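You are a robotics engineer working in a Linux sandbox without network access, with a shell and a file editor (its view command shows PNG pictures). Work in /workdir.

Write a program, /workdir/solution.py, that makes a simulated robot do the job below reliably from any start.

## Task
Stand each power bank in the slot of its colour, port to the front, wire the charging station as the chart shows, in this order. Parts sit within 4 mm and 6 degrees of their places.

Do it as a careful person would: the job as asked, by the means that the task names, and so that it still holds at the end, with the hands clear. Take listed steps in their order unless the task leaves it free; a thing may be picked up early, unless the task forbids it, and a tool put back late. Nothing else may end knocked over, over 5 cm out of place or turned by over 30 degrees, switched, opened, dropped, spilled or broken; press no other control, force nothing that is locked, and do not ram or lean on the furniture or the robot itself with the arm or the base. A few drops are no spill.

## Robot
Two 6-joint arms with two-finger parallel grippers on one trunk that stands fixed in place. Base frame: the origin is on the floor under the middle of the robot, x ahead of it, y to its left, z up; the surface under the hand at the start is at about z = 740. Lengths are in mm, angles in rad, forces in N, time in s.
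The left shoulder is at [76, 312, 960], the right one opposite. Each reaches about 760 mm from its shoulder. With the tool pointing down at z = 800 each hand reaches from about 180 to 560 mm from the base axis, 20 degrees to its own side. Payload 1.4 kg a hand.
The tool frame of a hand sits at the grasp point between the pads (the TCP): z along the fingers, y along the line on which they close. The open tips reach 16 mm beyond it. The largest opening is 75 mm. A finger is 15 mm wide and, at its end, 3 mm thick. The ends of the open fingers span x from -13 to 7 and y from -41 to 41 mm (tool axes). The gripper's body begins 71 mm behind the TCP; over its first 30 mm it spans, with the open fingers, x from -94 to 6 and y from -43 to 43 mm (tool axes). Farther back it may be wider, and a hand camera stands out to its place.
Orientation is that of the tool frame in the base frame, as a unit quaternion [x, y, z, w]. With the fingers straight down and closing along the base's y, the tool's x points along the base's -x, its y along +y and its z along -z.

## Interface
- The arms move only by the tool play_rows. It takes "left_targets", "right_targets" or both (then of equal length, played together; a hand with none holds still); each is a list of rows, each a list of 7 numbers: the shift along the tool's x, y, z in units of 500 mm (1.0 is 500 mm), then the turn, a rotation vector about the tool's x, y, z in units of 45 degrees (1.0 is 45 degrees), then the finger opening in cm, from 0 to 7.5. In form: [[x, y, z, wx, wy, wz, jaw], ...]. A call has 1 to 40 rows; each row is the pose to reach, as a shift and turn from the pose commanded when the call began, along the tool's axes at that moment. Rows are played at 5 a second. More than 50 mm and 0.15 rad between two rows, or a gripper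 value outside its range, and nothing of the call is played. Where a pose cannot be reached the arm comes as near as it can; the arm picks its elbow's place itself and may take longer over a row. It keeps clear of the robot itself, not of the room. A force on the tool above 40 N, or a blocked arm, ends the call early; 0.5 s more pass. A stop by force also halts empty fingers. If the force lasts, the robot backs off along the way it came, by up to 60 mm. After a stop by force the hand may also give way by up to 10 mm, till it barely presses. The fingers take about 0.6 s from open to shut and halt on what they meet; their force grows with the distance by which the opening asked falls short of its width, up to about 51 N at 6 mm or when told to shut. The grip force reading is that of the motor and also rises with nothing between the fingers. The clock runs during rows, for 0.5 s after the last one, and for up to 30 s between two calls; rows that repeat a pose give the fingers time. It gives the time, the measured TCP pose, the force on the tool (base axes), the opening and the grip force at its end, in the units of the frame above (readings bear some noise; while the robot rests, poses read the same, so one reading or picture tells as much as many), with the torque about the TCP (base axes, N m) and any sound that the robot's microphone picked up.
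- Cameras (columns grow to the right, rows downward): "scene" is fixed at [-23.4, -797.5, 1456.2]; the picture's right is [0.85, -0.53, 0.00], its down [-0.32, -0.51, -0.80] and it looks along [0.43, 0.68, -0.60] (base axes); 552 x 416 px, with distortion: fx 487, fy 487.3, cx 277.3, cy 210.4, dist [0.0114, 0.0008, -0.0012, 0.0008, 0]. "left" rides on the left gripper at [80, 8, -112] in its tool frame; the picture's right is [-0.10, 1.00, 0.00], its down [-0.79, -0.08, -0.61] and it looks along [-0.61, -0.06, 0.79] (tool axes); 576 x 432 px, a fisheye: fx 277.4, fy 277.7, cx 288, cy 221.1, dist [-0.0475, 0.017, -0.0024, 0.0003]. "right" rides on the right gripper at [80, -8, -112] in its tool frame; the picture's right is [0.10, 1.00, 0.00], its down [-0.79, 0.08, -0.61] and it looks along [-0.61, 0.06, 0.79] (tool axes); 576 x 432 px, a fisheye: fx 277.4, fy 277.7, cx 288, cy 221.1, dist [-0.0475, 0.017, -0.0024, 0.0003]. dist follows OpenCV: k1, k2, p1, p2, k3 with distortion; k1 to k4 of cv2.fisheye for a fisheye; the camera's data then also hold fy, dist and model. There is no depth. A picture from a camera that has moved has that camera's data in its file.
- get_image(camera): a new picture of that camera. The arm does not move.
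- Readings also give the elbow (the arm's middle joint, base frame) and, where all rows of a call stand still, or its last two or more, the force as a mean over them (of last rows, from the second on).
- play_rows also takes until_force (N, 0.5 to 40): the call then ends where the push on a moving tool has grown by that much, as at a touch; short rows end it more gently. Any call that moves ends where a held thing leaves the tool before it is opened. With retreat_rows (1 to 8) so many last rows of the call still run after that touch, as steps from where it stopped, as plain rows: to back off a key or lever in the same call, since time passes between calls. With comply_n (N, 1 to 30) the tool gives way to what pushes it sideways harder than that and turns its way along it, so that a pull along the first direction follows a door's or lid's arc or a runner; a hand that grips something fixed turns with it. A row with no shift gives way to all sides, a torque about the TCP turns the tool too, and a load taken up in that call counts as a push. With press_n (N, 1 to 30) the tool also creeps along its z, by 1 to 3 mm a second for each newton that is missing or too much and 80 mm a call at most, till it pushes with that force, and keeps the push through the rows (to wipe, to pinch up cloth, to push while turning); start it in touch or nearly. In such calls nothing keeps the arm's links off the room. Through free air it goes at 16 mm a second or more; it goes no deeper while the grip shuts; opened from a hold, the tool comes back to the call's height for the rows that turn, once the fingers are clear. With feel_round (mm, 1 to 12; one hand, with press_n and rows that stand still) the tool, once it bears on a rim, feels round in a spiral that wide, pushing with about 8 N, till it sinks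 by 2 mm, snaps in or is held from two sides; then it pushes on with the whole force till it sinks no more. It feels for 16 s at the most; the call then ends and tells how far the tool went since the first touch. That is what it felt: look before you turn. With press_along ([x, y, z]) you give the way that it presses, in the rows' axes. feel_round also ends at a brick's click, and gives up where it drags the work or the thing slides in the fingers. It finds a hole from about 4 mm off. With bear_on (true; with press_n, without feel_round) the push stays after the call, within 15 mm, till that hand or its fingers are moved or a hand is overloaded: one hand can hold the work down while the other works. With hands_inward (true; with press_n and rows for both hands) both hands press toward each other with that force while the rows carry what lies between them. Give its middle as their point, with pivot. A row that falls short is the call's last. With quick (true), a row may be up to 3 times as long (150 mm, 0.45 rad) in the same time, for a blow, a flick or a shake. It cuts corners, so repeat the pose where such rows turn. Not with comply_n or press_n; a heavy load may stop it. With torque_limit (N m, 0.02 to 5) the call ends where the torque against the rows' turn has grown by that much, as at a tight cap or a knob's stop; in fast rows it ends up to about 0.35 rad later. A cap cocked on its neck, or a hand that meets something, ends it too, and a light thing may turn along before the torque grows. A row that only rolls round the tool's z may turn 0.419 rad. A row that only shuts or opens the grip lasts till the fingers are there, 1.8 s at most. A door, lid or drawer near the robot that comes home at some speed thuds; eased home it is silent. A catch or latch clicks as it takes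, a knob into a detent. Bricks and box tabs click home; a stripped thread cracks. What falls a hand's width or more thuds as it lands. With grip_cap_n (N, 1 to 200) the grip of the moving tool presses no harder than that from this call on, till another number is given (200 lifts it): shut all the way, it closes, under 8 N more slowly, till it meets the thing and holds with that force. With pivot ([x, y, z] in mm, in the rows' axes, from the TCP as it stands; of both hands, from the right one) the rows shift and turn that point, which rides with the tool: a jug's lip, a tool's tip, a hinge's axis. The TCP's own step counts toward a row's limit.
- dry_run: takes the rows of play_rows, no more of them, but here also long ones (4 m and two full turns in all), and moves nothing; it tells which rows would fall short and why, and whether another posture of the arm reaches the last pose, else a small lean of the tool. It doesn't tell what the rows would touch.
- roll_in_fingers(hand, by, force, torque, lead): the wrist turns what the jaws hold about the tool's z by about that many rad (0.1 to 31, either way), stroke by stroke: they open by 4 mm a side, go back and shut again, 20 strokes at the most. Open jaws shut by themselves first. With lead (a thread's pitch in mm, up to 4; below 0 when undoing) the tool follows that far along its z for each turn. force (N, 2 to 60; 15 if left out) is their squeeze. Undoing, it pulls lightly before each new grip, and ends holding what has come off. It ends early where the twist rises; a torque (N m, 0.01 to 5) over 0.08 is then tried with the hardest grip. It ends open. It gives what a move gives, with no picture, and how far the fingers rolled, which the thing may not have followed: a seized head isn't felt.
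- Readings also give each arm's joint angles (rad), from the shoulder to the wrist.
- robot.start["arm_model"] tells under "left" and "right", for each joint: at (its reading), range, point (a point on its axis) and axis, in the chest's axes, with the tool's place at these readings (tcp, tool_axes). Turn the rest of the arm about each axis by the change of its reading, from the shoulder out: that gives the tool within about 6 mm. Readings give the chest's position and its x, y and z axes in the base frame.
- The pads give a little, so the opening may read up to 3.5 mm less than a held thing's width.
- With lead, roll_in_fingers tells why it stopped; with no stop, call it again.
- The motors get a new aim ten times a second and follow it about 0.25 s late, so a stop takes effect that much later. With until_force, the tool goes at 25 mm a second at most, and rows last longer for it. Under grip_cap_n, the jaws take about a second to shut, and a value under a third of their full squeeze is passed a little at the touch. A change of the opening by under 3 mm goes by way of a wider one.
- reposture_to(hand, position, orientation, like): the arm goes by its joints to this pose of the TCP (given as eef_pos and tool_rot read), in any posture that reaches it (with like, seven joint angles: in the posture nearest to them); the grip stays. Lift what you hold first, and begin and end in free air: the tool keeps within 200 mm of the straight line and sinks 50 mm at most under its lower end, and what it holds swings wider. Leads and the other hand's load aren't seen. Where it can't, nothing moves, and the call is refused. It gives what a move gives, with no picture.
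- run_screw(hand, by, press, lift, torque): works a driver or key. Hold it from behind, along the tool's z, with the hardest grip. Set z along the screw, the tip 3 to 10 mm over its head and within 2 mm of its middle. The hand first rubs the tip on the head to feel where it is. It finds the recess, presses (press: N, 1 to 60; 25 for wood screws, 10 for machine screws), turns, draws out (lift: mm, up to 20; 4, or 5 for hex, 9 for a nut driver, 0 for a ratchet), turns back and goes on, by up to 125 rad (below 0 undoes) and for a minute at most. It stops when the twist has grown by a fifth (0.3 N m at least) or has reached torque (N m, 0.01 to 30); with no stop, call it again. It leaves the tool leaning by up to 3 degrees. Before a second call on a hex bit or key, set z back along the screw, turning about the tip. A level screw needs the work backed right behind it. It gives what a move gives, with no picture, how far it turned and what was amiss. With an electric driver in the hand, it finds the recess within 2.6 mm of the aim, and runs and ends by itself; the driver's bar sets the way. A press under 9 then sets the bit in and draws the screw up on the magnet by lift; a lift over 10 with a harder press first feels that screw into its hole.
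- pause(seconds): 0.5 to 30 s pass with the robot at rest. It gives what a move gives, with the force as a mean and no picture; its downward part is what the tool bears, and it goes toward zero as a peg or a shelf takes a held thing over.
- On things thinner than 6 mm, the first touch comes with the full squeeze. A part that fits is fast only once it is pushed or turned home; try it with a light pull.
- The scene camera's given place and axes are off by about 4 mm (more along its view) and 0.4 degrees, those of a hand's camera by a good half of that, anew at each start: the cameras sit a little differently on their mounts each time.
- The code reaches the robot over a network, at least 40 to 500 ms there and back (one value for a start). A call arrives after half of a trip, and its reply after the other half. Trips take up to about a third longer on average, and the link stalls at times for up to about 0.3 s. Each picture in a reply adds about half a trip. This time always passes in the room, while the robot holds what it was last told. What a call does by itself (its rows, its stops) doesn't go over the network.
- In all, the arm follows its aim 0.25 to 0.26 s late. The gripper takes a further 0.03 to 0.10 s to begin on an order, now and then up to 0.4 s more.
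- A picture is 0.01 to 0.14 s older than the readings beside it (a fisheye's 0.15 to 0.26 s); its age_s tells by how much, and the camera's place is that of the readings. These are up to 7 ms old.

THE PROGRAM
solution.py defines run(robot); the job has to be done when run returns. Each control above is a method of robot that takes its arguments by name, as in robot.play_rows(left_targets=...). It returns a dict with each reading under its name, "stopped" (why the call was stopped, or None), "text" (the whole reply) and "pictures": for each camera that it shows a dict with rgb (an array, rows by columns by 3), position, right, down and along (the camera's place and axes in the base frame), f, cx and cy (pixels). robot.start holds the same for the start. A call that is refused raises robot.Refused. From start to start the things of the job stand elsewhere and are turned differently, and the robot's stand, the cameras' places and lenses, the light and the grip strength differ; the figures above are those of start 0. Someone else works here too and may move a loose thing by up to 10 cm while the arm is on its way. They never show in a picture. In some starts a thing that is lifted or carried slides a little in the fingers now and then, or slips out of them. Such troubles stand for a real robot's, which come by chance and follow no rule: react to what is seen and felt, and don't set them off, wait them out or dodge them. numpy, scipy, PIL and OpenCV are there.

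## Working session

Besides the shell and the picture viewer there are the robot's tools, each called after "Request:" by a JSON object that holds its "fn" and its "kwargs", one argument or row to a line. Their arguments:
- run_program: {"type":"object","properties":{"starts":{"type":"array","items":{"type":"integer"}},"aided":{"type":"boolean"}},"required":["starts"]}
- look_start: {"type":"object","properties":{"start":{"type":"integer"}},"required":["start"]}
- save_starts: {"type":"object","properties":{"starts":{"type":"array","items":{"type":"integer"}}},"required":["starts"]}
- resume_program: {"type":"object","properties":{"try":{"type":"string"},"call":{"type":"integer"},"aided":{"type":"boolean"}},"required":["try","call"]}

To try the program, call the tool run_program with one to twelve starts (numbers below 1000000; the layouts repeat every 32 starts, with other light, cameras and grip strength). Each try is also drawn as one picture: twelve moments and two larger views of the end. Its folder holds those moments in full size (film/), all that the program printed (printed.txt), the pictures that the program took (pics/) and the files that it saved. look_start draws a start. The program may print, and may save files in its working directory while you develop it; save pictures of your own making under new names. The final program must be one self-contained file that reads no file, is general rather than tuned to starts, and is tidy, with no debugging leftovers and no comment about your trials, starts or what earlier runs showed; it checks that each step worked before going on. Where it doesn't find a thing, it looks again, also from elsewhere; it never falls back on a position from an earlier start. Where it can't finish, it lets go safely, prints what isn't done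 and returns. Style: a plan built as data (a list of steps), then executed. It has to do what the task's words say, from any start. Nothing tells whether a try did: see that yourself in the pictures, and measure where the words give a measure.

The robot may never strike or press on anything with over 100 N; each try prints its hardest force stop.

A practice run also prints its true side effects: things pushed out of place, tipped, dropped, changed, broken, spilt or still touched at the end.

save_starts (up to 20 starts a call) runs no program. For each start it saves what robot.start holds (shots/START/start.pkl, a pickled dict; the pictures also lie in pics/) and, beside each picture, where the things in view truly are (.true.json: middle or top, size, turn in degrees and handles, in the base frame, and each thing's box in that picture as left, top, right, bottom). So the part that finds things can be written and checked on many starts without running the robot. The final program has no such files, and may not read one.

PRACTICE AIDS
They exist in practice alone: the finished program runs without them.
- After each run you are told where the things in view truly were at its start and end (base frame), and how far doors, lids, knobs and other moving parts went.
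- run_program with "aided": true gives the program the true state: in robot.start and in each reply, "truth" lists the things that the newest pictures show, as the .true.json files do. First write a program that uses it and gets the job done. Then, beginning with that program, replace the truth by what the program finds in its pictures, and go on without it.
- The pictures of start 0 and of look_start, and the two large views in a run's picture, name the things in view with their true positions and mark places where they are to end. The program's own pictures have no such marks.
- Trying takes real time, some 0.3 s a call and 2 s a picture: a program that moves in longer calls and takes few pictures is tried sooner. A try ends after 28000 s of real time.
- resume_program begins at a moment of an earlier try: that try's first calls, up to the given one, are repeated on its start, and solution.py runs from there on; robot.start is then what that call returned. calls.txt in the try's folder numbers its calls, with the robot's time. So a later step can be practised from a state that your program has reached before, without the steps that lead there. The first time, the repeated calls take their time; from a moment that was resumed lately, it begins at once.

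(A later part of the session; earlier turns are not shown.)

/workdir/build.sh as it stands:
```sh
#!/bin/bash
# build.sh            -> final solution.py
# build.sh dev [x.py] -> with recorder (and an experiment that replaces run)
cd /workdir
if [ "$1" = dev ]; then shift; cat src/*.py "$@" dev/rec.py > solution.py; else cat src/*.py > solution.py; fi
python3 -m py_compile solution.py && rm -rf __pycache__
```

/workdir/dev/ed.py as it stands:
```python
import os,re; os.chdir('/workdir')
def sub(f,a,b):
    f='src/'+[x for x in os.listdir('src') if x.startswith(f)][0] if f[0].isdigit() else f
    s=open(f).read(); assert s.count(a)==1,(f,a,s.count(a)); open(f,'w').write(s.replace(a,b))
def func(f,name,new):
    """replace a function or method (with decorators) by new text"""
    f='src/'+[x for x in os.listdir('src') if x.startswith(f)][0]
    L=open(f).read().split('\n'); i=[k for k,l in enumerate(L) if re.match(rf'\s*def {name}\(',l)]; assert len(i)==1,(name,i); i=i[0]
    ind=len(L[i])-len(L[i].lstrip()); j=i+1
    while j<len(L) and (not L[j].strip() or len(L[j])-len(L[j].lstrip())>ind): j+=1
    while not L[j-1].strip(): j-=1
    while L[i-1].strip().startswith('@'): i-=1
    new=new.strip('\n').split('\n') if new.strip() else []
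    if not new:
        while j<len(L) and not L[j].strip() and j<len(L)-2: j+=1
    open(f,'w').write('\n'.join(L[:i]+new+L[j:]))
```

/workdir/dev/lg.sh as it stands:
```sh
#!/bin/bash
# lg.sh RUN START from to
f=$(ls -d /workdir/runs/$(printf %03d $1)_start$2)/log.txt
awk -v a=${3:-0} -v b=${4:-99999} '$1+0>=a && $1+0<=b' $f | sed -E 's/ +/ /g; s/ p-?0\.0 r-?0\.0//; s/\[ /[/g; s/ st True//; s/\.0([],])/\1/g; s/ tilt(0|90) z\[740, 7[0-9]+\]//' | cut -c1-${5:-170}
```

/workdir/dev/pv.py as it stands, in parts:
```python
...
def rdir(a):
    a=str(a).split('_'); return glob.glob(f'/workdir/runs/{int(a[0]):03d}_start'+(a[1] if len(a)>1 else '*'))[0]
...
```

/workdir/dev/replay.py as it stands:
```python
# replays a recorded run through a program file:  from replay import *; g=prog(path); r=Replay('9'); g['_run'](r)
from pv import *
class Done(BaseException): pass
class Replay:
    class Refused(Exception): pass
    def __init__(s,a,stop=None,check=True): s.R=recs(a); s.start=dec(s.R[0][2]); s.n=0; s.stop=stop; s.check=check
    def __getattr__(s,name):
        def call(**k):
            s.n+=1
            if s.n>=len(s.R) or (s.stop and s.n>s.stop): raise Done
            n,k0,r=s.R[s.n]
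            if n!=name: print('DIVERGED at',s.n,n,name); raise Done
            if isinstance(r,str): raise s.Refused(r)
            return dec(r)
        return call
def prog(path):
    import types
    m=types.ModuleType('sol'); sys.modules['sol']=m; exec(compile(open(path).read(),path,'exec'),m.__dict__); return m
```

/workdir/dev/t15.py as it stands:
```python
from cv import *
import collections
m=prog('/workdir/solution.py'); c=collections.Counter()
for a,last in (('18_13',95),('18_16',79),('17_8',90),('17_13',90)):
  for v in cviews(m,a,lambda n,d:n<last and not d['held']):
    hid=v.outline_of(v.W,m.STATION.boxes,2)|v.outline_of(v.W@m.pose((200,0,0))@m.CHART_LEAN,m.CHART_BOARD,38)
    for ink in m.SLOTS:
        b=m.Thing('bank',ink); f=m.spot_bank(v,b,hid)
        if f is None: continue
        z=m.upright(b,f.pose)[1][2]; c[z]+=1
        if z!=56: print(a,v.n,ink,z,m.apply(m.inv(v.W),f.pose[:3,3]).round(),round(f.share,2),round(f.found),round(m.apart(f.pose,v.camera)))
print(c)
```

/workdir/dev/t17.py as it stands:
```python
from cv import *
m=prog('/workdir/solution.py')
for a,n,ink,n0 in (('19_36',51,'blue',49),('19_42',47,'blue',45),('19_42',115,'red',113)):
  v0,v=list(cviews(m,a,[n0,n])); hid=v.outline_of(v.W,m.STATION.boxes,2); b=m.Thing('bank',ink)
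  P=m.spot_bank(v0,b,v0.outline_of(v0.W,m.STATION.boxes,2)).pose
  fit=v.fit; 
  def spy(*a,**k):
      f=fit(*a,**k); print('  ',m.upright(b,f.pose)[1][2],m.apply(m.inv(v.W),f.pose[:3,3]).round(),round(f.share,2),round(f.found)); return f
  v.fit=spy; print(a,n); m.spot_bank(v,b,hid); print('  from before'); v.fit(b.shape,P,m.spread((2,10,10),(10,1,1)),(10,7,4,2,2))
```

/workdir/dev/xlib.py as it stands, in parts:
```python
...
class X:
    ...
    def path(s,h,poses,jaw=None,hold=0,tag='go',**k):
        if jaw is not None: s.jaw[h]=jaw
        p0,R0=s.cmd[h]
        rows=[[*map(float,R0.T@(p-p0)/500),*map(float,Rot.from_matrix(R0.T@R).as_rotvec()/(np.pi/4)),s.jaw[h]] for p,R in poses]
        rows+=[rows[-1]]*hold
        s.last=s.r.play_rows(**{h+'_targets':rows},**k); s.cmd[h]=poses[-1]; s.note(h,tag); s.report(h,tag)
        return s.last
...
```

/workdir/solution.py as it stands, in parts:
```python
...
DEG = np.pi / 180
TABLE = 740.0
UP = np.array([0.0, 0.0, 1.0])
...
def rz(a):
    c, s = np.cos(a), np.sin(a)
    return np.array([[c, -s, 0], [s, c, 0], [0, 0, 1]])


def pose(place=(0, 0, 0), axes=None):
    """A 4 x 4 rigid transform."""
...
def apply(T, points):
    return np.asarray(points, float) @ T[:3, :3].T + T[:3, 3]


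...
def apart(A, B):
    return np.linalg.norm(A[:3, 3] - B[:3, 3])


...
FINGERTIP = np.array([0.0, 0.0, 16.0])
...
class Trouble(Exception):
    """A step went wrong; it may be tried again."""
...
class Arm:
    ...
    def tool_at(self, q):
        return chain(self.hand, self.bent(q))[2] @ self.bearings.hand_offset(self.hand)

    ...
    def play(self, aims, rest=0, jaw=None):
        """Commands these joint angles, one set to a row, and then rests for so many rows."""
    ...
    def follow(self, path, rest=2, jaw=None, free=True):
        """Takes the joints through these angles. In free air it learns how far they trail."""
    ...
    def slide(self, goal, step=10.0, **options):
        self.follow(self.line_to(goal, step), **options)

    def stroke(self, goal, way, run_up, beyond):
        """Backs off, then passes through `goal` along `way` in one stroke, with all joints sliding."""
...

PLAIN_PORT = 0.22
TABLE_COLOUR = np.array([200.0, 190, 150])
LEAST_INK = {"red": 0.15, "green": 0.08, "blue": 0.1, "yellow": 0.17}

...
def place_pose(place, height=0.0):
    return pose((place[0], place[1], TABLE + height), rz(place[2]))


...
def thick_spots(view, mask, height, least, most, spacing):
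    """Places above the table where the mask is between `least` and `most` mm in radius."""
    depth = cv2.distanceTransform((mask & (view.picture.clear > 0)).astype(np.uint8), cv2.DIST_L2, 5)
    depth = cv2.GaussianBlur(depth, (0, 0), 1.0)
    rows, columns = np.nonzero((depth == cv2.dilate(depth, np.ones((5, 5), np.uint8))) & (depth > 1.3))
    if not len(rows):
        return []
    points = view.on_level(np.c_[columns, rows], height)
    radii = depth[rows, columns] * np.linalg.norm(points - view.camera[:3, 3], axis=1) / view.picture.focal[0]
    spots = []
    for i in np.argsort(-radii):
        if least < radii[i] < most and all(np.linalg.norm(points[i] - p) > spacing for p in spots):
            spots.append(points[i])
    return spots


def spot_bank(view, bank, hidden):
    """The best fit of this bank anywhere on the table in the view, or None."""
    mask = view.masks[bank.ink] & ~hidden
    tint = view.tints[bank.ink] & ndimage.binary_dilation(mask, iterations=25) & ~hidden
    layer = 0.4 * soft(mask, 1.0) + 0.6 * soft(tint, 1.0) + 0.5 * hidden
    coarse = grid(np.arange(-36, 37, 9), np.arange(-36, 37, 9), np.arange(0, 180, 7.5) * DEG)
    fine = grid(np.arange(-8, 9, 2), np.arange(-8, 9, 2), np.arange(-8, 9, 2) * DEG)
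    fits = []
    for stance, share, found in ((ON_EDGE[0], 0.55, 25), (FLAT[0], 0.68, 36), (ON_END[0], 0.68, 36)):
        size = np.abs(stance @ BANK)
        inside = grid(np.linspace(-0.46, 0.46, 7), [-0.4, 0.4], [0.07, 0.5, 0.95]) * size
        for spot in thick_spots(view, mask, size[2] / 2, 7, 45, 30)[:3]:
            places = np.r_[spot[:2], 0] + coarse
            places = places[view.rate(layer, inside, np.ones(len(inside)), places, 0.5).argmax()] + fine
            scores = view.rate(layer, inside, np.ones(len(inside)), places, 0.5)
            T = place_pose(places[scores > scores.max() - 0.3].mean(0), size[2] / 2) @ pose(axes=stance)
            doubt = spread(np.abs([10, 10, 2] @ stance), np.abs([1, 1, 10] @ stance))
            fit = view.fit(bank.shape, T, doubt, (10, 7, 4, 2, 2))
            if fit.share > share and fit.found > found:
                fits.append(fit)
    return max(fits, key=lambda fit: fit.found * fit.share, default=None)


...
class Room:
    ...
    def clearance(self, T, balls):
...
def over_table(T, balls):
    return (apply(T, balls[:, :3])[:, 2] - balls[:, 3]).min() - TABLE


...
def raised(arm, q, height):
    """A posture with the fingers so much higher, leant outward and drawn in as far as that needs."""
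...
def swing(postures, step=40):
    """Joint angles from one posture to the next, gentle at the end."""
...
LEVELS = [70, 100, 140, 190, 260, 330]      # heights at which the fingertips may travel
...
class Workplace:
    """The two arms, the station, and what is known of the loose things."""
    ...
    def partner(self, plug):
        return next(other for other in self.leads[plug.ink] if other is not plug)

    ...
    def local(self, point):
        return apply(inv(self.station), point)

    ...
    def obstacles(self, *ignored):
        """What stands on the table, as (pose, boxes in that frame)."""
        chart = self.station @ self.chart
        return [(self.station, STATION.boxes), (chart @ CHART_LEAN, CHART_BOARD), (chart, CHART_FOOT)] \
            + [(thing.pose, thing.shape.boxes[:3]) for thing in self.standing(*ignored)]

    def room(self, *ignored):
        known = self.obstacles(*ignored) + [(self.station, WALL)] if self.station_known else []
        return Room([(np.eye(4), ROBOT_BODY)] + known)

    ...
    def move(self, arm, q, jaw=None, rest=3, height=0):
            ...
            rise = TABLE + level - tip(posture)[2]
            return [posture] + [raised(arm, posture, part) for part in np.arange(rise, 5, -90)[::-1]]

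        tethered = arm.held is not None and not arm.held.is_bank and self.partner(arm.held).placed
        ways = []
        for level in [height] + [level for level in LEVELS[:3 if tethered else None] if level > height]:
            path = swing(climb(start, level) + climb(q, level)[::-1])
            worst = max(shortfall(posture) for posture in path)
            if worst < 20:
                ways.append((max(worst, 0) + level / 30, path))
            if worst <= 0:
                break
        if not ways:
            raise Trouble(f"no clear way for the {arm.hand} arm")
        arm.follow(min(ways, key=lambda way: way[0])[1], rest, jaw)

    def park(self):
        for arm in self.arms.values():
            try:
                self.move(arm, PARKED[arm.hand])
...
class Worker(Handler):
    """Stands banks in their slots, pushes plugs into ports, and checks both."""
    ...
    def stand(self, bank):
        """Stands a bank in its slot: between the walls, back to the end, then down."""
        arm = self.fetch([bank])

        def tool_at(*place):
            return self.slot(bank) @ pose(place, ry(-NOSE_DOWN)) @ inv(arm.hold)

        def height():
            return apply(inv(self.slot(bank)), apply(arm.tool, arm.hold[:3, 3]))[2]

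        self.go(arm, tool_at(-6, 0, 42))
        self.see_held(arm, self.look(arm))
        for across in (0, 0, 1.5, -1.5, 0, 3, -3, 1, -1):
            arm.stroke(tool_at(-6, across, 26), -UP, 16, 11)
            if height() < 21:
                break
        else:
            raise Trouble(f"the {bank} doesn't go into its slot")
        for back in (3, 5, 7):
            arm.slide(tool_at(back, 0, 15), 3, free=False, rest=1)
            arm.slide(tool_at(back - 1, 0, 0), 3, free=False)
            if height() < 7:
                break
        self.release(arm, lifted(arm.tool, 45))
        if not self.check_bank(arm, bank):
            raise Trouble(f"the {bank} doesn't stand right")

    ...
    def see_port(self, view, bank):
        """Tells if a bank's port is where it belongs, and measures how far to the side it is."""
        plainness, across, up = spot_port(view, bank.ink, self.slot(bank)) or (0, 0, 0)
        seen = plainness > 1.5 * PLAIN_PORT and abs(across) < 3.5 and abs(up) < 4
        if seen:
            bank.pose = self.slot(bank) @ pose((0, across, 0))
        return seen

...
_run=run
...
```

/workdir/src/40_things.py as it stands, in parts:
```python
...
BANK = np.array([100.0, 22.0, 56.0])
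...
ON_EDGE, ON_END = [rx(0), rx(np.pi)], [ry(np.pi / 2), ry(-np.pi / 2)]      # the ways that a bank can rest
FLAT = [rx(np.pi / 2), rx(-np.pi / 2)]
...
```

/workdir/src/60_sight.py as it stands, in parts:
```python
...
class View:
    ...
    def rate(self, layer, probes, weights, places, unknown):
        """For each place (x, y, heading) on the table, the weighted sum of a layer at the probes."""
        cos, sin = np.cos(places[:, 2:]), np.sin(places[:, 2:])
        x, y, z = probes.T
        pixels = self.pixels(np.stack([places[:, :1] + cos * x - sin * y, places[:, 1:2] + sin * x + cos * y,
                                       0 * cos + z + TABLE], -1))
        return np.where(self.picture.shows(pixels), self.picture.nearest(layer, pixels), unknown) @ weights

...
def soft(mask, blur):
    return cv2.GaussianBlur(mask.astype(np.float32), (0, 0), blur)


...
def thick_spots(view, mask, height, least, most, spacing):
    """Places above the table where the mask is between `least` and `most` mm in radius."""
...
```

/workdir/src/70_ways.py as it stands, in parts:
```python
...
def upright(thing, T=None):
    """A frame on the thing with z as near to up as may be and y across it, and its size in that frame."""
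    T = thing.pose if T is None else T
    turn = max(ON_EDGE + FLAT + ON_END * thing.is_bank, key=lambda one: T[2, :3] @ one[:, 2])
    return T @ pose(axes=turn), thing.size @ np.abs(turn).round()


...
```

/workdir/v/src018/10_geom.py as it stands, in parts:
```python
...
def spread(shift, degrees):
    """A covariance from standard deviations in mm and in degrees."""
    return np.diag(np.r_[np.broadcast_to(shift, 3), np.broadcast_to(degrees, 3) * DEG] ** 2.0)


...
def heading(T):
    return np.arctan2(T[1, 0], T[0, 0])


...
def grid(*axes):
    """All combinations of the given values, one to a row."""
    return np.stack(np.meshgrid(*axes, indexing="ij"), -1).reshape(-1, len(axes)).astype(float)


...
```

View /workdir/v/a.png

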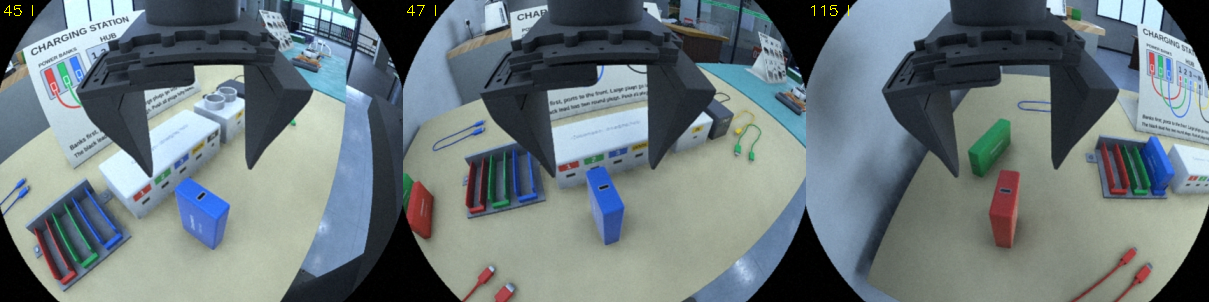

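```bash
cd /workdir && python3 - <<'E'
import sys; sys.path.insert(0,'dev')
from ed import *
sub('60','''            fit = view.fit(bank.shape, T, doubt, (10, 7, 4, 2, 2))
            if fit.share > share and fit.found > found:
                fits.append(fit)
''','''            for twist in (0, -12, 12, -24, 24):
                fit = view.fit(bank.shape, place @ pose(axes=rz(twist * DEG) @ stance), doubt, (10, 7, 4, 2, 2))
                if fit.share > share and fit.found > found:
                    fits.append(fit)
                if not 0.3 < fit.share < 0.8:
                    break
''')
sub('60','''            T = place_pose(places[scores > scores.max() - 0.3].mean(0), size[2] / 2) @ pose(axes=stance)
''','''            place = place_pose(places[scores > scores.max() - 0.3].mean(0), size[2] / 2)
''')
sub('60','''        if least < radii[i] < most and all(np.linalg.norm(points[i] - p) > spacing for p in spots):
''','''        if least < radii[i] < most and np.hypot(*points[i, :2]) < FARTHEST \\
                and all(np.linalg.norm(points[i] - p) > spacing for p in spots):
''')
sub('60','''PLAIN_PORT = 0.22
''','''PLAIN_PORT = 0.22
FARTHEST = 1100.0               # nothing of the job lies farther from the robot
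''')
sub('40','''WALL = ''','''RACK = np.array([[(-7, 136, 0), (106, 264, 29)]], float)
WALL = ''')
sub('80','''        known = self.obstacles(*ignored) + [(self.station, WALL)] if self.station_known else []''',
'''        known = self.obstacles(*ignored) + [(self.station, np.r_[RACK, WALL])] if self.station_known else []''')
sub('80','''            if worst < 20:
                ways.append((max(worst, 0) + level / 30, path))''','''            if worst < 20:
                ways.append((max(worst, 0) ** 2 / 3 + level / 30, path))''')
sub('80','''        arm.follow(min(ways, key=lambda way: way[0])[1], rest, jaw)
''','''        arm.follow(min(ways, key=lambda way: way[0])[1], rest, jaw)
        if rest and apart(arm.tool, arm.tool_at(q)) > 30:
            arm.play([arm.joints])
            raise Trouble(f"the {arm.hand} arm was held up")
''')
sub('90','''        for back in (3, 5, 7):
            arm.slide(tool_at(back, 0, 15), 3, free=False, rest=1)
            arm.slide(tool_at(back - 1, 0, 0), 3, free=False)
            if height() < 7:
                break
''','''        for back in (7, 12, 17):
            arm.slide(tool_at(back, 0, 16), 3, free=False, rest=1)
            arm.slide(tool_at(back - 2, 0, -1), 3, free=False)
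            if height() < 4:
                break
''')
sub('90','''arm.stroke(tool_at(-6, across, 26), -UP, 16, 11)''','''arm.stroke(tool_at(-5, across, 26), -UP, 16, 8)''')
sub('90','''            if height() < 21:''','''            if height() < 20:''')
sub('90','''abs(across) < 3.5 and abs(up) < 4''','''abs(across) < 3.5 and -4 < up < 1''')
E
./build.sh dev; cd dev; python3 t17.py | grep -v "^   [25]"; python3 t15.py; cat > t18.py <<'E'
# what the move at 19_39 call 74 does now
from replay import *
import os
os.chdir('/tmp')
m=prog(rdir('19_39')+'/solution.py'); M=prog('/workdir/solution.py'); r=Replay('19_39',stop=73)
f=m.Workplace.move
def g(s,arm,q,*a,**k):
    if r.n==73:
        for mm,name in((m,'old'),(M,'new')):
            class S(mm.Workplace):
                def __init__(s): pass
            w=S(); w.__dict__.update(s.__dict__); keep=arm.follow
            def show(path,*a):
                print(name,[s.local((arm.tool_at(p)@arm.hold)[:3,3]).round().tolist() for p in path]); raise Done
            arm.follow=show
            try: (f if mm is m else M.Workplace.move)(w,arm,q,*a,**k)
            except Done: pass
        raise Done
    return f(s,arm,q,*a,**k)
m.Workplace.move=g
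try: m._run(r)
except Done: pass
E
python3 t18.py
```

```text
19_36 51
   100.0 [-84. 228.  49.] 0.51 41
   100.0 [-82. 226.  48.] 0.51 41
   100.0 [-84. 229.  49.] 0.53 42
   100.0 [-83. 220.  49.] 0.5 40
   100.0 [-84. 231.  49.] 0.9 72
  from before
   100.0 [-83. 229.  49.] 0.53 43
19_42 47
   100.0 [-83.  49.  49.] 0.44 36
   100.0 [-75.  39.  50.] 0.49 39
   100.0 [-74.  46.  49.] 0.38 30
   100.0 [-88.  45.  50.] 0.26 21
  from before
   100.0 [-83.  53.  49.] 0.96 76
19_42 115
   100.0 [-80. 426.  49.] 0.54 43
   100.0 [-80. 425.  49.] 0.56 44
   100.0 [-80. 424.  49.] 0.77 61
   100.0 [-80. 424.  49.] 0.77 62
   100.0 [-82. 432.  50.] 0.38 31
   100.0 [-80. 425.  49.] 0.56 44
   100.0 [-80. 425.  49.] 0.56 45
   100.0 [-80. 425.  49.] 0.6 48
   100.0 [-79. 424.  49.] 0.88 70
  from before
   100.0 [-79. 425.  48.] 0.55 44
Counter({np.float64(56.0): 117})
```

```bash
cd /workdir && python3 - <<'E'
import sys; sys.path.insert(0,'dev')
from ed import *
func('60','spot_bank','''
def spot_bank(view, bank, hidden):
    """The best fit of this bank anywhere on the table in the view, or None."""
    mask = view.masks[bank.ink] & ~hidden
    tint = view.tints[bank.ink] & ndimage.binary_dilation(mask, iterations=25) & ~hidden
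    layer = 0.4 * soft(mask, 1.0) + 0.6 * soft(tint, 1.0) + 0.5 * hidden
    coarse = grid(np.arange(-36, 37, 9), np.arange(-36, 37, 9), np.arange(0, 180, 7.5) * DEG)
    fine = grid(np.arange(-8, 9, 2), np.arange(-8, 9, 2), np.arange(-8, 9, 2) * DEG)
    fits = []
    for stance, share, found in ((ON_EDGE[0], 0.55, 25), (FLAT[0], 0.68, 36), (ON_END[0], 0.68, 36)):
        size, guesses = np.abs(stance @ BANK), []
        inside = grid(np.linspace(-0.46, 0.46, 7), [-0.4, 0.4], [0.07, 0.5, 0.95]) * size
        for spot in thick_spots(view, mask, size[2] / 2, 7, 45, 30)[:3]:
            places = np.r_[spot[:2], 0] + coarse
            places = places[view.rate(layer, inside, np.ones(len(inside)), places, 0.5).argmax()] + fine
            scores = view.rate(layer, inside, np.ones(len(inside)), places, 0.5)
            guesses.append(places[scores > scores.max() - 0.3].mean(0))
        if has_fallen(bank) and abs(upright(bank)[1][2] - size[2]) < 1:
            guesses.append(np.r_[bank.pose[:2, 3], heading(upright(bank)[0])])
        doubt = spread(np.abs([10, 10, 2] @ stance), np.abs([1, 1, 10] @ stance))
        for guess in guesses:
            for twist in (0, -12, 12, -24, 24):
                T = place_pose(guess, size[2] / 2) @ pose(axes=rz(twist * DEG) @ stance)
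                fit = view.fit(bank.shape, T, doubt, (10, 7, 4, 2, 2))
                if fit.share > share and fit.found > found:
                    fits.append(fit)
                if not 0.3 < fit.share < 0.8:
                    break
    return max(fits, key=lambda fit: fit.found * fit.share, default=None)
''')
func('70','has_fallen','''
def has_fallen(thing, T=None):
    T = thing.pose if T is None else T
    return thing.is_bank and T is not None and upright(thing, T)[1][2] != BANK[2]
''')
E
./build.sh dev; cd dev; sed -i 's/m.Workplace.move=g/m.Worker.move=g/' t18.py; python3 t18.py
```

```text
old [[-66.0, 159.0, 60.0], [-49.0, 155.0, 61.0], [-32.0, 153.0, 63.0], [-14.0, 151.0, 65.0], [5.0, 150.0, 68.0], [25.0, 151.0, 72.0], [37.0, 151.0, 74.0], [43.0, 152.0, 76.0], [45.0, 152.0, 76.0]]
new [[-66.0, 159.0, 60.0], [-49.0, 155.0, 61.0], [-32.0, 153.0, 63.0], [-14.0, 151.0, 65.0], [5.0, 150.0, 68.0], [25.0, 151.0, 72.0], [37.0, 151.0, 74.0], [43.0, 152.0, 76.0], [45.0, 152.0, 76.0]]
```

```bash
cd /workdir && python3 - <<'E'
import sys; sys.path.insert(0,'dev')
from ed import *
func('80','move','''
    def move(self, arm, q, jaw=None, rest=3, height=0):
        """Takes the arm through free air to these joint angles, by the lowest clear way above `height`."""
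        room, balls, start = self.room(), self.balls(arm, max(arm.jaw, jaw or 0)), arm.joints

        def gap(posture):
            T = arm.tool_at(posture)
            return min(room.clearance(T, balls), over_table(T, balls))

        def tip(posture):
            return apply(arm.tool_at(posture), FINGERTIP)

        def wanted(posture):
            return min(25, *[least + 0.35 * np.hypot(*(tip(posture) - place)[:2]) for place, least in ends])

        def climb(posture, level):
            rise = TABLE + level - tip(posture)[2]
            return [posture] + [raised(arm, posture, part) for part in np.arange(rise, 5, -90)[::-1]]

        ends = [(tip(end), gap(end) - 3) for end in (start, q)]
        tethered = arm.held is not None and not arm.held.is_bank and self.partner(arm.held).placed
        ways = []
        for level in [height] + [level for level in LEVELS[:3 if tethered else None] if level > height]:
            path = swing(climb(start, level) + climb(q, level)[::-1])
            gaps = np.array([gap(posture) for posture in path])
            shortfall = max(0, ([wanted(posture) for posture in path] - gaps).max())
            if gaps.min() > min(6, ends[0][1], ends[1][1]) - 4:
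                ways.append((shortfall ** 2 / 10 + level / 30, path))
            if ways and shortfall < 3:
                break
        if not ways:
            raise Trouble(f"no clear way for the {arm.hand} arm")
        arm.follow(min(ways, key=lambda way: way[0])[1], rest, jaw)
        if rest and apart(arm.tool, arm.tool_at(q)) > 30:
            arm.play([arm.joints])
            raise Trouble(f"the {arm.hand} arm was held up")
''')
E
./build.sh dev; cd dev; python3 t18.py; cat > t19.py <<'E'
# old and new paths of all moves in a run: top height of the fingertips
from replay import *
import os
os.chdir('/tmp')
for a in sys.argv[1:]:
  m=prog(rdir(a)+'/solution.py'); M=prog('/workdir/solution.py'); r=Replay(a); f=m.Worker.move
  class X(Exception): pass
  def g(s,arm,q,*A,**k):
    tops=[]
    for mm in(m,M):
        class S(mm.Workplace):
            def __init__(s): pass
        w=S(); w.__dict__.update(s.__dict__)
        def show(path,*a): tops.append(round(max(m.apply(arm.tool_at(p),m.FINGERTIP)[2] for p in path)-740)); raise X
        arm.follow=show
        try: mm.Workplace.move(w,arm,q,*A,**k)
        except X: pass
        except mm.Trouble: tops.append(None)
        del arm.follow
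    if None in tops or abs(tops[0]-tops[1])>8: print(a,r.n,arm.held,tops,end=' | ')
    return f(s,arm,q,*A,**k)
  m.Worker.move=g
  try: m._run(r)
  except Done: pass
  print()
E
python3 t19.py 18_13 18_16
```

```text
old [[-66.0, 159.0, 60.0], [-49.0, 155.0, 61.0], [-32.0, 153.0, 63.0], [-14.0, 151.0, 65.0], [5.0, 150.0, 68.0], [25.0, 151.0, 72.0], [37.0, 151.0, 74.0], [43.0, 152.0, 76.0], [45.0, 152.0, 76.0]]
new [[-65.0, 158.0, 59.0], [-66.0, 159.0, 90.0], [-49.0, 155.0, 89.0], [-32.0, 153.0, 88.0], [-14.0, 151.0, 88.0], [5.0, 150.0, 88.0], [25.0, 151.0, 89.0], [45.0, 152.0, 90.0], [45.0, 152.0, 82.0], [45.0, 152.0, 78.0], [45.0, 152.0, 76.0]]
18_13 24 blue bank [47, 70] | Trouble: stopped in row 8 (left hand): the held thing left the tool; the commanded pose is now the measured one.
18_13 74 red bank [83, 100] | 18_13 186 None [143, 102] | Trouble: the blue large plug wasn't found.
Trouble: the fingers don't get round the blue small plug.

18_16 24 blue bank [81, 100] | 18_16 45 red bank [83, 101] | 18_16 134 green small plug [104, 72] | 18_16 225 yellow large plug [102, 70] | 
```

Request:
{"fn": "run_program", "kwargs": {
  "starts": [36,39,51,55,60,37],
  "aided": true
}}

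```text
start 36: the program ran to its end; ended at 757 s after 315 calls; force stops 0; side effects: none; picture: runs/020_start36/film.png
truly, at the start (base frame, mm): power bank middle [533.0, 354.0, 768.0], turned -89.0 degrees; power bank middle [588.0, 465.0, 768.0], turned -95.0 degrees; power bank middle [420.0, 195.0, 768.0], turned -103.0 degrees; red lead middle [425.0, 354.0, 742.0]; large plug middle [359.0, 280.0, 744.0], turned 150.0 degrees; small plug middle [394.0, 261.0, 744.0], turned 150.0 degrees; green lead middle [421.0, -416.0, 743.0]; large plug middle [391.0, -321.0, 745.0], turned 29.0 degrees; small plug middle [354.0, -344.0, 744.0], turned 33.0 degrees; blue lead middle [697.0, 298.0, 742.0]; large plug middle [650.0, 210.0, 744.0], turned 163.0 degrees; small plug middle [688.0, 200.0, 744.0], turned 163.0 degrees; yellow lead middle [433.0, -356.0, 742.0]; large plug middle [458.0, -261.0, 744.0], turned 3.0 degrees; small plug middle [416.0, -259.0, 744.0], turned -4.0 degrees; black lead middle [660.0, -444.0, 742.0]
truly, at the end (base frame, mm): power bank middle [561.0, 208.0, 774.0], turned -89.0 degrees; power bank middle [559.0, 160.0, 774.0], turned -91.0 degrees; power bank middle [561.0, 112.0, 774.0], turned -90.0 degrees; red lead middle [413.0, 118.0, 756.0]; large plug middle [497.0, 36.0, 772.0], turned -90.0 degrees; small plug middle [497.0, 207.0, 774.0], turned -88.0 degrees; green lead middle [463.0, 108.0, 756.0]; large plug middle [497.0, -2.0, 772.0], turned 90.0 degrees; small plug middle [495.0, 160.0, 774.0], turned -91.0 degrees; blue lead middle [408.0, 33.0, 755.0]; large plug middle [497.0, -40.0, 772.0], turned -90.0 degrees; small plug middle [496.0, 112.0, 774.0], turned -90.0 degrees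; yellow lead middle [417.0, -140.0, 756.0]; large plug middle [497.0, -78.0, 772.0], turned -90.0 degrees; small plug middle [496.0, -205.0, 772.0], turned -90.0 degrees; black lead middle [414.0, -204.0, 755.0]
Trouble: the fingers don't get round the blue large plug.

start 39: the program ran to its end; ended at 682 s after 285 calls; force stops 0; side effects: none; picture: runs/020_start39/film.png
truly, at the start (base frame, mm): power bank middle [560.0, 295.0, 768.0], turned -88.0 degrees; power bank middle [539.0, 386.0, 768.0], turned 12.0 degrees; power bank middle [554.0, 209.0, 768.0], turned -105.0 degrees; red lead middle [481.0, 220.0, 742.0]; large plug middle [442.0, 130.0, 744.0], turned 165.0 degrees; small plug middle [481.0, 121.0, 744.0], turned 165.0 degrees; green lead middle [398.0, -420.0, 742.0]; large plug middle [453.0, -338.0, 744.0], turned -23.0 degrees; small plug middle [416.0, -324.0, 744.0], turned -23.0 degrees; blue lead middle [724.0, 307.0, 742.0]; large plug middle [716.0, 207.0, 744.0], turned -173.0 degrees; yellow lead middle [568.0, -575.0, 742.0]; large plug middle [556.0, -476.0, 744.0], turned 19.0 degrees; small plug middle [519.0, -490.0, 744.0], turned 18.0 degrees; black lead middle [579.0, -491.0, 742.0]; round plug middle [572.0, -415.0, 745.0], turned -17.0 degrees
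truly, at the end (base frame, mm): power bank middle [561.0, 158.0, 774.0], turned -89.0 degrees; power bank middle [560.0, 109.0, 774.0], turned -90.0 degrees; power bank middle [560.0, 61.0, 774.0], turned -90.0 degrees; red lead middle [411.0, 68.0, 757.0]; large plug middle [497.0, -14.0, 772.0], turned -90.0 degrees; small plug middle [497.0, 157.0, 774.0], turned -89.0 degrees; green lead middle [409.0, 30.0, 757.0]; large plug middle [497.0, -52.0, 772.0], turned -90.0 degrees; small plug middle [496.0, 109.0, 774.0], turned -89.0 degrees; blue lead middle [408.0, -18.0, 755.0]; large plug middle [497.0, -90.0, 772.0], turned -90.0 degrees; small plug middle [496.0, 61.0, 773.0], turned -90.0 degrees; yellow lead middle [417.0, -191.0, 755.0]; large plug middle [497.0, -128.0, 771.0], turned -90.0 degrees; small plug middle [496.0, -255.0, 772.0], turned -90.0 degrees; black lead middle [442.0, -278.0, 759.0]
Trouble: the fingers don't get round the blue small plug.

start 51: the program ran to its end; ended at 418 s after 181 calls; force stops 0; side effects: none; picture: runs/020_start51/film.png
truly, at the start (base frame, mm): power bank middle [539.0, 337.0, 768.0], turned -84.0 degrees; power bank middle [569.0, 462.0, 768.0], turned 15.0 degrees; power bank middle [550.0, 279.0, 768.0], turned -87.0 degrees; red lead middle [357.0, 352.0, 742.0]; large plug middle [375.0, 254.0, 744.0], turned -158.0 degrees; small plug middle [411.0, 270.0, 744.0], turned -158.0 degrees; green lead middle [441.0, -474.0, 743.0]; large plug middle [392.0, -388.0, 745.0], turned 43.0 degrees; small plug middle [361.0, -416.0, 744.0], turned 38.0 degrees; blue lead middle [654.0, 339.0, 742.0]; large plug middle [662.0, 240.0, 744.0], turned -163.0 degrees; small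 plug middle [700.0, 253.0, 744.0], turned -163.0 degrees; yellow lead middle [450.0, -408.0, 742.0]; large plug middle [494.0, -320.0, 744.0], turned -13.0 degrees; small plug middle [455.0, -309.0, 744.0], turned -15.0 degrees; black lead middle [698.0, -496.0, 742.0]
truly, at the end (base frame, mm): power bank middle [561.0, 208.0, 774.0], turned -89.0 degrees; power bank middle [559.0, 159.0, 774.0], turned -90.0 degrees; power bank middle [559.0, 113.0, 774.0], turned -90.0 degrees; red lead middle [412.0, 120.0, 756.0]; large plug middle [497.0, 36.0, 772.0], turned -90.0 degrees; small plug middle [496.0, 207.0, 774.0], turned -89.0 degrees; green lead middle [379.0, 121.0, 753.0]; large plug middle [378.0, -21.0, 744.0], turned 1.0 degrees; small plug middle [315.0, 145.0, 747.0], turned -165.0 degrees; blue lead middle [654.0, 339.0, 742.0]; large plug middle [662.0, 240.0, 744.0], turned -163.0 degrees; small plug middle [700.0, 253.0, 744.0], turned -163.0 degrees; yellow lead middle [450.0, -408.0, 742.0]; large plug middle [494.0, -320.0, 744.0], turned -13.0 degrees; small plug middle [455.0, -309.0, 744.0], turned -15.0 degrees; black lead middle [698.0, -496.0, 742.0]
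Trouble: the fingers didn't shut on the green small plug.
Trouble: the fingers didn't shut on the green small plug.
Trouble: the fingers didn't shut on the green small plug.
Trouble: the fingers didn't shut on the green small plug.
Trouble: the fingers didn't shut on the green small plug.
Trouble: the fingers didn't shut on the green small plug.
Not done: the green large plug is not in its place.
Not done: the green small plug is not in its place.
Not done: the blue large plug is not in its place.
Not done: the blue small plug is not in its place.
Not done: the yellow large plug is not in its place.
Not done: the yellow small plug is not in its place.
Not done: the black round plug is not in its place.
Not done: the black round plug is not in its place.
Not done: the plugs weren't all seen to be fully home.

start 55: the program ran to its end; ended at 756 s after 321 calls; force stops 0; side effects: none; picture: runs/020_start55/film.png
truly, at the start (base frame, mm): power bank middle [517.0, 297.0, 768.0], turned -78.0 degrees; power bank middle [491.0, 418.0, 768.0], turned 102.0 degrees; power bank middle [538.0, 210.0, 768.0], turned -98.0 degrees; red lead middle [303.0, 258.0, 742.0]; large plug middle [332.0, 163.0, 744.0], turned -152.0 degrees; small plug middle [367.0, 183.0, 744.0], turned -152.0 degrees; green lead middle [397.0, -547.0, 743.0]; large plug middle [462.0, -470.0, 745.0], turned -29.0 degrees; small plug middle [423.0, -452.0, 744.0], turned -27.0 degrees; blue lead middle [676.0, 350.0, 742.0]; large plug middle [635.0, 259.0, 744.0], turned 167.0 degrees; small plug middle [674.0, 251.0, 744.0], turned 167.0 degrees; yellow lead middle [470.0, -480.0, 742.0]; large plug middle [466.0, -381.0, 744.0], turned 14.0 degrees; small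 plug middle [428.0, -392.0, 744.0], turned 13.0 degrees; black lead middle [726.0, -454.0, 742.0]
truly, at the end (base frame, mm): power bank middle [560.0, 158.0, 774.0], turned -90.0 degrees; power bank middle [560.0, 109.0, 774.0], turned -90.0 degrees; power bank middle [561.0, 61.0, 774.0], turned -90.0 degrees; red lead middle [411.0, 70.0, 757.0]; large plug middle [497.0, -14.0, 772.0], turned -90.0 degrees; small plug middle [496.0, 157.0, 774.0], turned -89.0 degrees; green lead middle [409.0, 29.0, 757.0]; large plug middle [497.0, -52.0, 772.0], turned -90.0 degrees; small plug middle [495.0, 108.0, 774.0], turned -88.0 degrees; blue lead middle [408.0, -18.0, 755.0]; large plug middle [496.0, -90.0, 772.0], turned -91.0 degrees; small plug middle [496.0, 61.0, 773.0], turned -90.0 degrees; yellow lead middle [417.0, -190.0, 757.0]; large plug middle [497.0, -128.0, 772.0], turned -90.0 degrees; small plug middle [496.0, -255.0, 772.0], turned -90.0 degrees; black lead middle [604.0, -526.0, 742.0]
Trouble: the fingers don't get round the blue small plug.
Trouble: the fingers don't get round the blue small plug.
Trouble: the fingers don't get round the black round plug.
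Trouble: the fingers don't get round the black round plug.
Trouble: the fingers don't get round the black round plug.
Trouble: the fingers don't get round the black round plug.
Trouble: the fingers don't get round the black round plug.
Trouble: the fingers don't get round the black round plug.
Not done: the black round plug is not in its place.
Not done: the black round plug is not in its place.
Not done: the plugs weren't all seen to be fully home.

start 60: the program ran to its end; ended at 440 s after 182 calls; force stops 0; side effects: none; picture: runs/020_start60/film.png
truly, at the start (base frame, mm): power bank middle [500.0, 386.0, 768.0], turned 90.0 degrees; power bank middle [515.0, 440.0, 768.0], turned -110.0 degrees; power bank middle [469.0, 327.0, 768.0], turned -93.0 degrees; red lead middle [313.0, 327.0, 742.0]; large plug middle [290.0, 231.0, 744.0], turned 178.0 degrees; small plug middle [330.0, 231.0, 744.0], turned 178.0 degrees; green lead middle [382.0, -442.0, 742.0]; large plug middle [405.0, -346.0, 744.0], turned -2.0 degrees; small plug middle [365.0, -346.0, 744.0], turned -2.0 degrees; blue lead middle [762.0, 313.0, 742.0]; large plug middle [700.0, 234.0, 744.0], turned 153.0 degrees; small plug middle [736.0, 217.0, 744.0], turned 153.0 degrees; yellow lead middle [450.0, -470.0, 742.0]; large plug middle [488.0, -378.0, 744.0], turned -11.0 degrees; small plug middle [449.0, -372.0, 744.0], turned -11.0 degrees; black lead middle [635.0, -465.0, 742.0]
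truly, at the end (base frame, mm): power bank middle [510.0, 257.0, 774.0], turned -90.0 degrees; power bank middle [509.0, 210.0, 774.0], turned -90.0 degrees; power bank middle [509.0, 162.0, 774.0], turned -90.0 degrees; red lead middle [361.0, 168.0, 756.0]; large plug middle [447.0, 86.0, 772.0], turned -90.0 degrees; small plug middle [446.0, 257.0, 774.0], turned -90.0 degrees; green lead middle [347.0, 114.0, 747.0]; large plug middle [445.0, 111.0, 744.0], turned -72.0 degrees; small plug middle [345.0, 154.0, 748.0], turned 118.0 degrees; blue lead middle [762.0, 313.0, 742.0]; large plug middle [700.0, 234.0, 744.0], turned 153.0 degrees; small plug middle [736.0, 217.0, 744.0], turned 153.0 degrees; yellow lead middle [450.0, -470.0, 742.0]; large plug middle [488.0, -378.0, 744.0], turned -11.0 degrees; small plug middle [449.0, -372.0, 744.0], turned -11.0 degrees; black lead middle [635.0, -465.0, 742.0]
Trouble: the fingers didn't shut on the green small plug.
Trouble: the fingers didn't shut on the green small plug.
Trouble: the fingers didn't shut on the green small plug.
Trouble: the fingers didn't shut on the green small plug.
Trouble: the fingers didn't shut on the green small plug.
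Trouble: the fingers didn't shut on the green small plug.
Not done: the green large plug is not in its place.
Not done: the green small plug is not in its place.
Not done: the blue large plug is not in its place.
Not done: the blue small plug is not in its place.
Not done: the yellow large plug is not in its place.
Not done: the yellow small plug is not in its place.
Not done: the black round plug is not in its place.
Not done: the black round plug is not in its place.
Not done: the plugs weren't all seen to be fully home.

start 37: the program ran to its end; ended at 582 s after 281 calls; force stops 0; side effects: none; picture: runs/020_start37/film.png
truly, at the start (base frame, mm): power bank middle [488.0, 346.0, 768.0], turned -97.0 degrees; power bank middle [514.0, 437.0, 768.0], turned 150.0 degrees; power bank middle [374.0, 173.0, 768.0], turned -87.0 degrees; red lead middle [404.0, 352.0, 742.0]; large plug middle [395.0, 253.0, 744.0], turned -173.0 degrees; small plug middle [435.0, 259.0, 744.0], turned -173.0 degrees; green lead middle [318.0, -471.0, 742.0]; large plug middle [375.0, -389.0, 744.0], turned -24.0 degrees; small plug middle [338.0, -375.0, 744.0], turned -24.0 degrees; blue lead middle [600.0, 343.0, 742.0]; large plug middle [523.0, 280.0, 744.0], turned 141.0 degrees; small plug middle [554.0, 255.0, 744.0], turned 141.0 degrees; yellow lead middle [402.0, -411.0, 742.0]; large plug middle [449.0, -323.0, 744.0], turned -16.0 degrees; small plug middle [410.0, -313.0, 744.0], turned -17.0 degrees; black lead middle [678.0, -464.0, 742.0]
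truly, at the end (base frame, mm): power bank middle [509.0, 208.0, 774.0], turned -90.0 degrees; power bank middle [403.0, 138.0, 759.0], turned 29.0 degrees; power bank middle [509.0, 112.0, 774.0], turned -90.0 degrees; red lead middle [404.0, 352.0, 742.0]; large plug middle [395.0, 253.0, 744.0], turned -173.0 degrees; small plug middle [435.0, 259.0, 744.0], turned -173.0 degrees; green lead middle [318.0, -471.0, 742.0]; large plug middle [375.0, -389.0, 744.0], turned -24.0 degrees; small plug middle [338.0, -375.0, 744.0], turned -24.0 degrees; blue lead middle [600.0, 343.0, 742.0]; large plug middle [523.0, 280.0, 744.0], turned 141.0 degrees; small plug middle [554.0, 255.0, 744.0], turned 141.0 degrees; yellow lead middle [402.0, -411.0, 742.0]; large plug middle [449.0, -323.0, 744.0], turned -16.0 degrees; small plug middle [410.0, -313.0, 744.0], turned -17.0 degrees; black lead middle [678.0, -464.0, 742.0]
Trouble: stopped in row 10 (left hand): the held thing left the tool; the commanded pose is now the measured one.
Trouble: no good grip on the green bank.
Trouble: no good grip on the green bank.
Trouble: no good grip on the green bank.
Trouble: no good grip on the green bank.
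Trouble: no good grip on the green bank.
Not done: the green bank is not in its place.
Not done: the red large plug is not in its place.
Not done: the red small plug is not in its place.
Not done: the green large plug is not in its place.
Not done: the green small plug is not in its place.
Not done: the blue large plug is not in its place.
Not done: the blue small plug is not in its place.
Not done: the yellow large plug is not in its place.
Not done: the yellow small plug is not in its place.
Not done: the black round plug is not in its place.
Not done: the black round plug is not in its place.
Not done: the plugs weren't all seen to be fully home.
```

```bash
cd /workdir; cp -r src v/src020; for s in 51 60; do echo "--- $s"; dev/lg.sh 20 $s | sed -n '/connect green/,$p' | grep -vE "look \[" | head -28; done
```

```text
--- 51
 117 260 === connect green small plug green bank
 120 267 found green large plug [-120.1 -350.1 4.3] h132.4 242 turn -132 | true small [361, -416, 744] h128
 120 267 found green small plug [-152.3 -377.7 4.3] h127.7 225 turn -128 | true small [361, -416, 744] h128
 122 272 see_again True [-151.9 -378.6 10.2] h127.1 fit 0.97/46 st False | true small [361, -416, 744] h128
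 122 272 close_on right green small plug [319. -425.9 749.1] yaw-55 lean-33 roll-0 open 27 cost 0.0
 123 275 stroke miss [-1.8 2.4 0.3] F [-2.4, 3.9, 11.4]
 124 276 shut 11.8
 125 278 holding 11.8 hold [0.7 0. 0.8] h-180.0 p-32.9 r-0.0
 125 278 rest green small plug [-170. 206. 4.5] h-45.0 [323.8 159.6 743.6] yaw133 lean-33 roll-0
 125 278 lose green large plug [-153. -38.]
 127 289 release green small plug [-177.3 201.5 5.8] h-44.8 p1.1 r-2.0
 133 304 found green large plug [-131.5 18.7 4.3] h-87.6 299 turn 88 | true large [378, -21, 744] h91
 133 304 found green small plug [-197.6 185.2 4.3] h-73.0 221 turn 73 | true small [311, 146, 747] h-73
 135 311 see_again True [-197.7 185.2 7.9] h-72.3 fit 0.86/41 | true small [311, 146, 747] h-73
 135 311 close_on left green small plug [294.9 141.2 746.8] yaw-75 lean-33 roll-0 open 27 cost 0.0
 136 315 stroke miss [-0.6 1.3 -2.5] F [-0.3, 3.8, 9.8]
 137 316 shut 14.3
 139 320 TROUBLE in close_on : the fingers didn't shut on the green small plug
 139 320 recover
 139 320 === connect green small plug green bank
 141 324 found green large plug [-131.3 18.5 4.3] h-87.4 334 turn 87 | true large [378, -21, 744] h91
 141 324 found green small plug [-196.4 184.3 4.3] h-75.3 233 turn 75 | true small [312, 146, 747] h-74
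 143 329 see_again True [-196.6 183.7 7.5] h-73.3 fit 0.84/41 | true small [312, 146, 747] h-74
 143 329 close_on left green small plug [296. 139.6 746.5] yaw-76 lean-33 roll-0 open 27 cost 0.0
 144 333 stroke miss [-1.3 -0.5 -1.6] F [-0.1, 2.5, 7.2]
 145 334 shut 14.3
 147 337 TROUBLE in close_on : the fingers didn't shut on the green small plug
 147 337 recover
--- 60
 117 256 === connect green small plug green bank
 120 264 found green small plug [-94.4 -353.9 4.1] h87.7 230 turn -88 | true small [365, -346, 744] h88
 120 264 found green large plug [-54.4 -355.2 4.1] h87.7 251 turn -88 | true large [405, -346, 744] h88
 122 269 see_again True [-93.9 -356. 5. ] h88.1 fit 0.93/42 st False | true small [365, -346, 744] h88
 122 269 close_on right green small plug [370.5 -342.3 744.2] yaw-91 lean-33 roll-0 open 27 cost 0.0
 123 273 stroke miss [-1.3 1.4 2. ] F [-0.2, 2.1, 8.3]
 124 274 shut 11.8
 125 276 holding 11.8 hold [-0.1 0. -0.6] h180.0 p-33.1 r0.0
 125 276 rest green small plug [-126. 140. 4.5] h-60.0 [332.9 154.1 745.4] yaw121 lean-33 roll-0
 125 276 lose green large plug [-95. -103.]
 128 292 release green small plug [-127.6 141.8 12.4] h-59.8 p1.2 r-0.2
 134 306 found green large plug [-14.4 101.2 4.1] h18.3 301 turn -18 | true large [445, 111, 744] h18
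 134 306 found green small plug [-131.2 143.2 4.1] h-126.8 231 turn 127 | true small [327, 153, 750] h-115 tilt99 z[739, 760]
 136 314 see_again True [-134.9 140.7 9.4] h-128.3 fit 0.82/41 | true small [327, 153, 750] h-115 tilt99 z[739, 760]
 136 314 close_on left green small plug [324.4 155.7 748.1] yaw-128 lean-28 roll-0 open 27 cost 0.2
 137 318 stroke miss [-0.6 -1.1 -3. ] F [0.6, 0.5, 2.5]
 138 319 shut 8.1
 140 323 TROUBLE in close_on : the fingers didn't shut on the green small plug
 140 323 recover
 140 323 === connect green small plug green bank
 142 329 found green large plug [-14.1 101.3 4.1] h18.3 309 turn -18 | true large [445, 111, 744] h18
 142 329 found green small plug [-129. 142.6 4.1] h-133.5 232 turn 133 | true small [330, 154, 748] h-133
 144 336 see_again True [-130.3 143. 8.1] h-133.5 fit 0.82/39 | true small [330, 154, 748] h-133
 144 336 close_on left green small plug [328.9 158.1 747.2] yaw-118 lean-33 roll0 open 31 cost 1.5
 145 340 stroke miss [-0.4 -1.9 -2.1] F [0.8, 1.6, 4.1]
 146 341 shut 13.7
 148 345 TROUBLE in close_on : the fingers didn't shut on the green small plug
 148 345 recover
```

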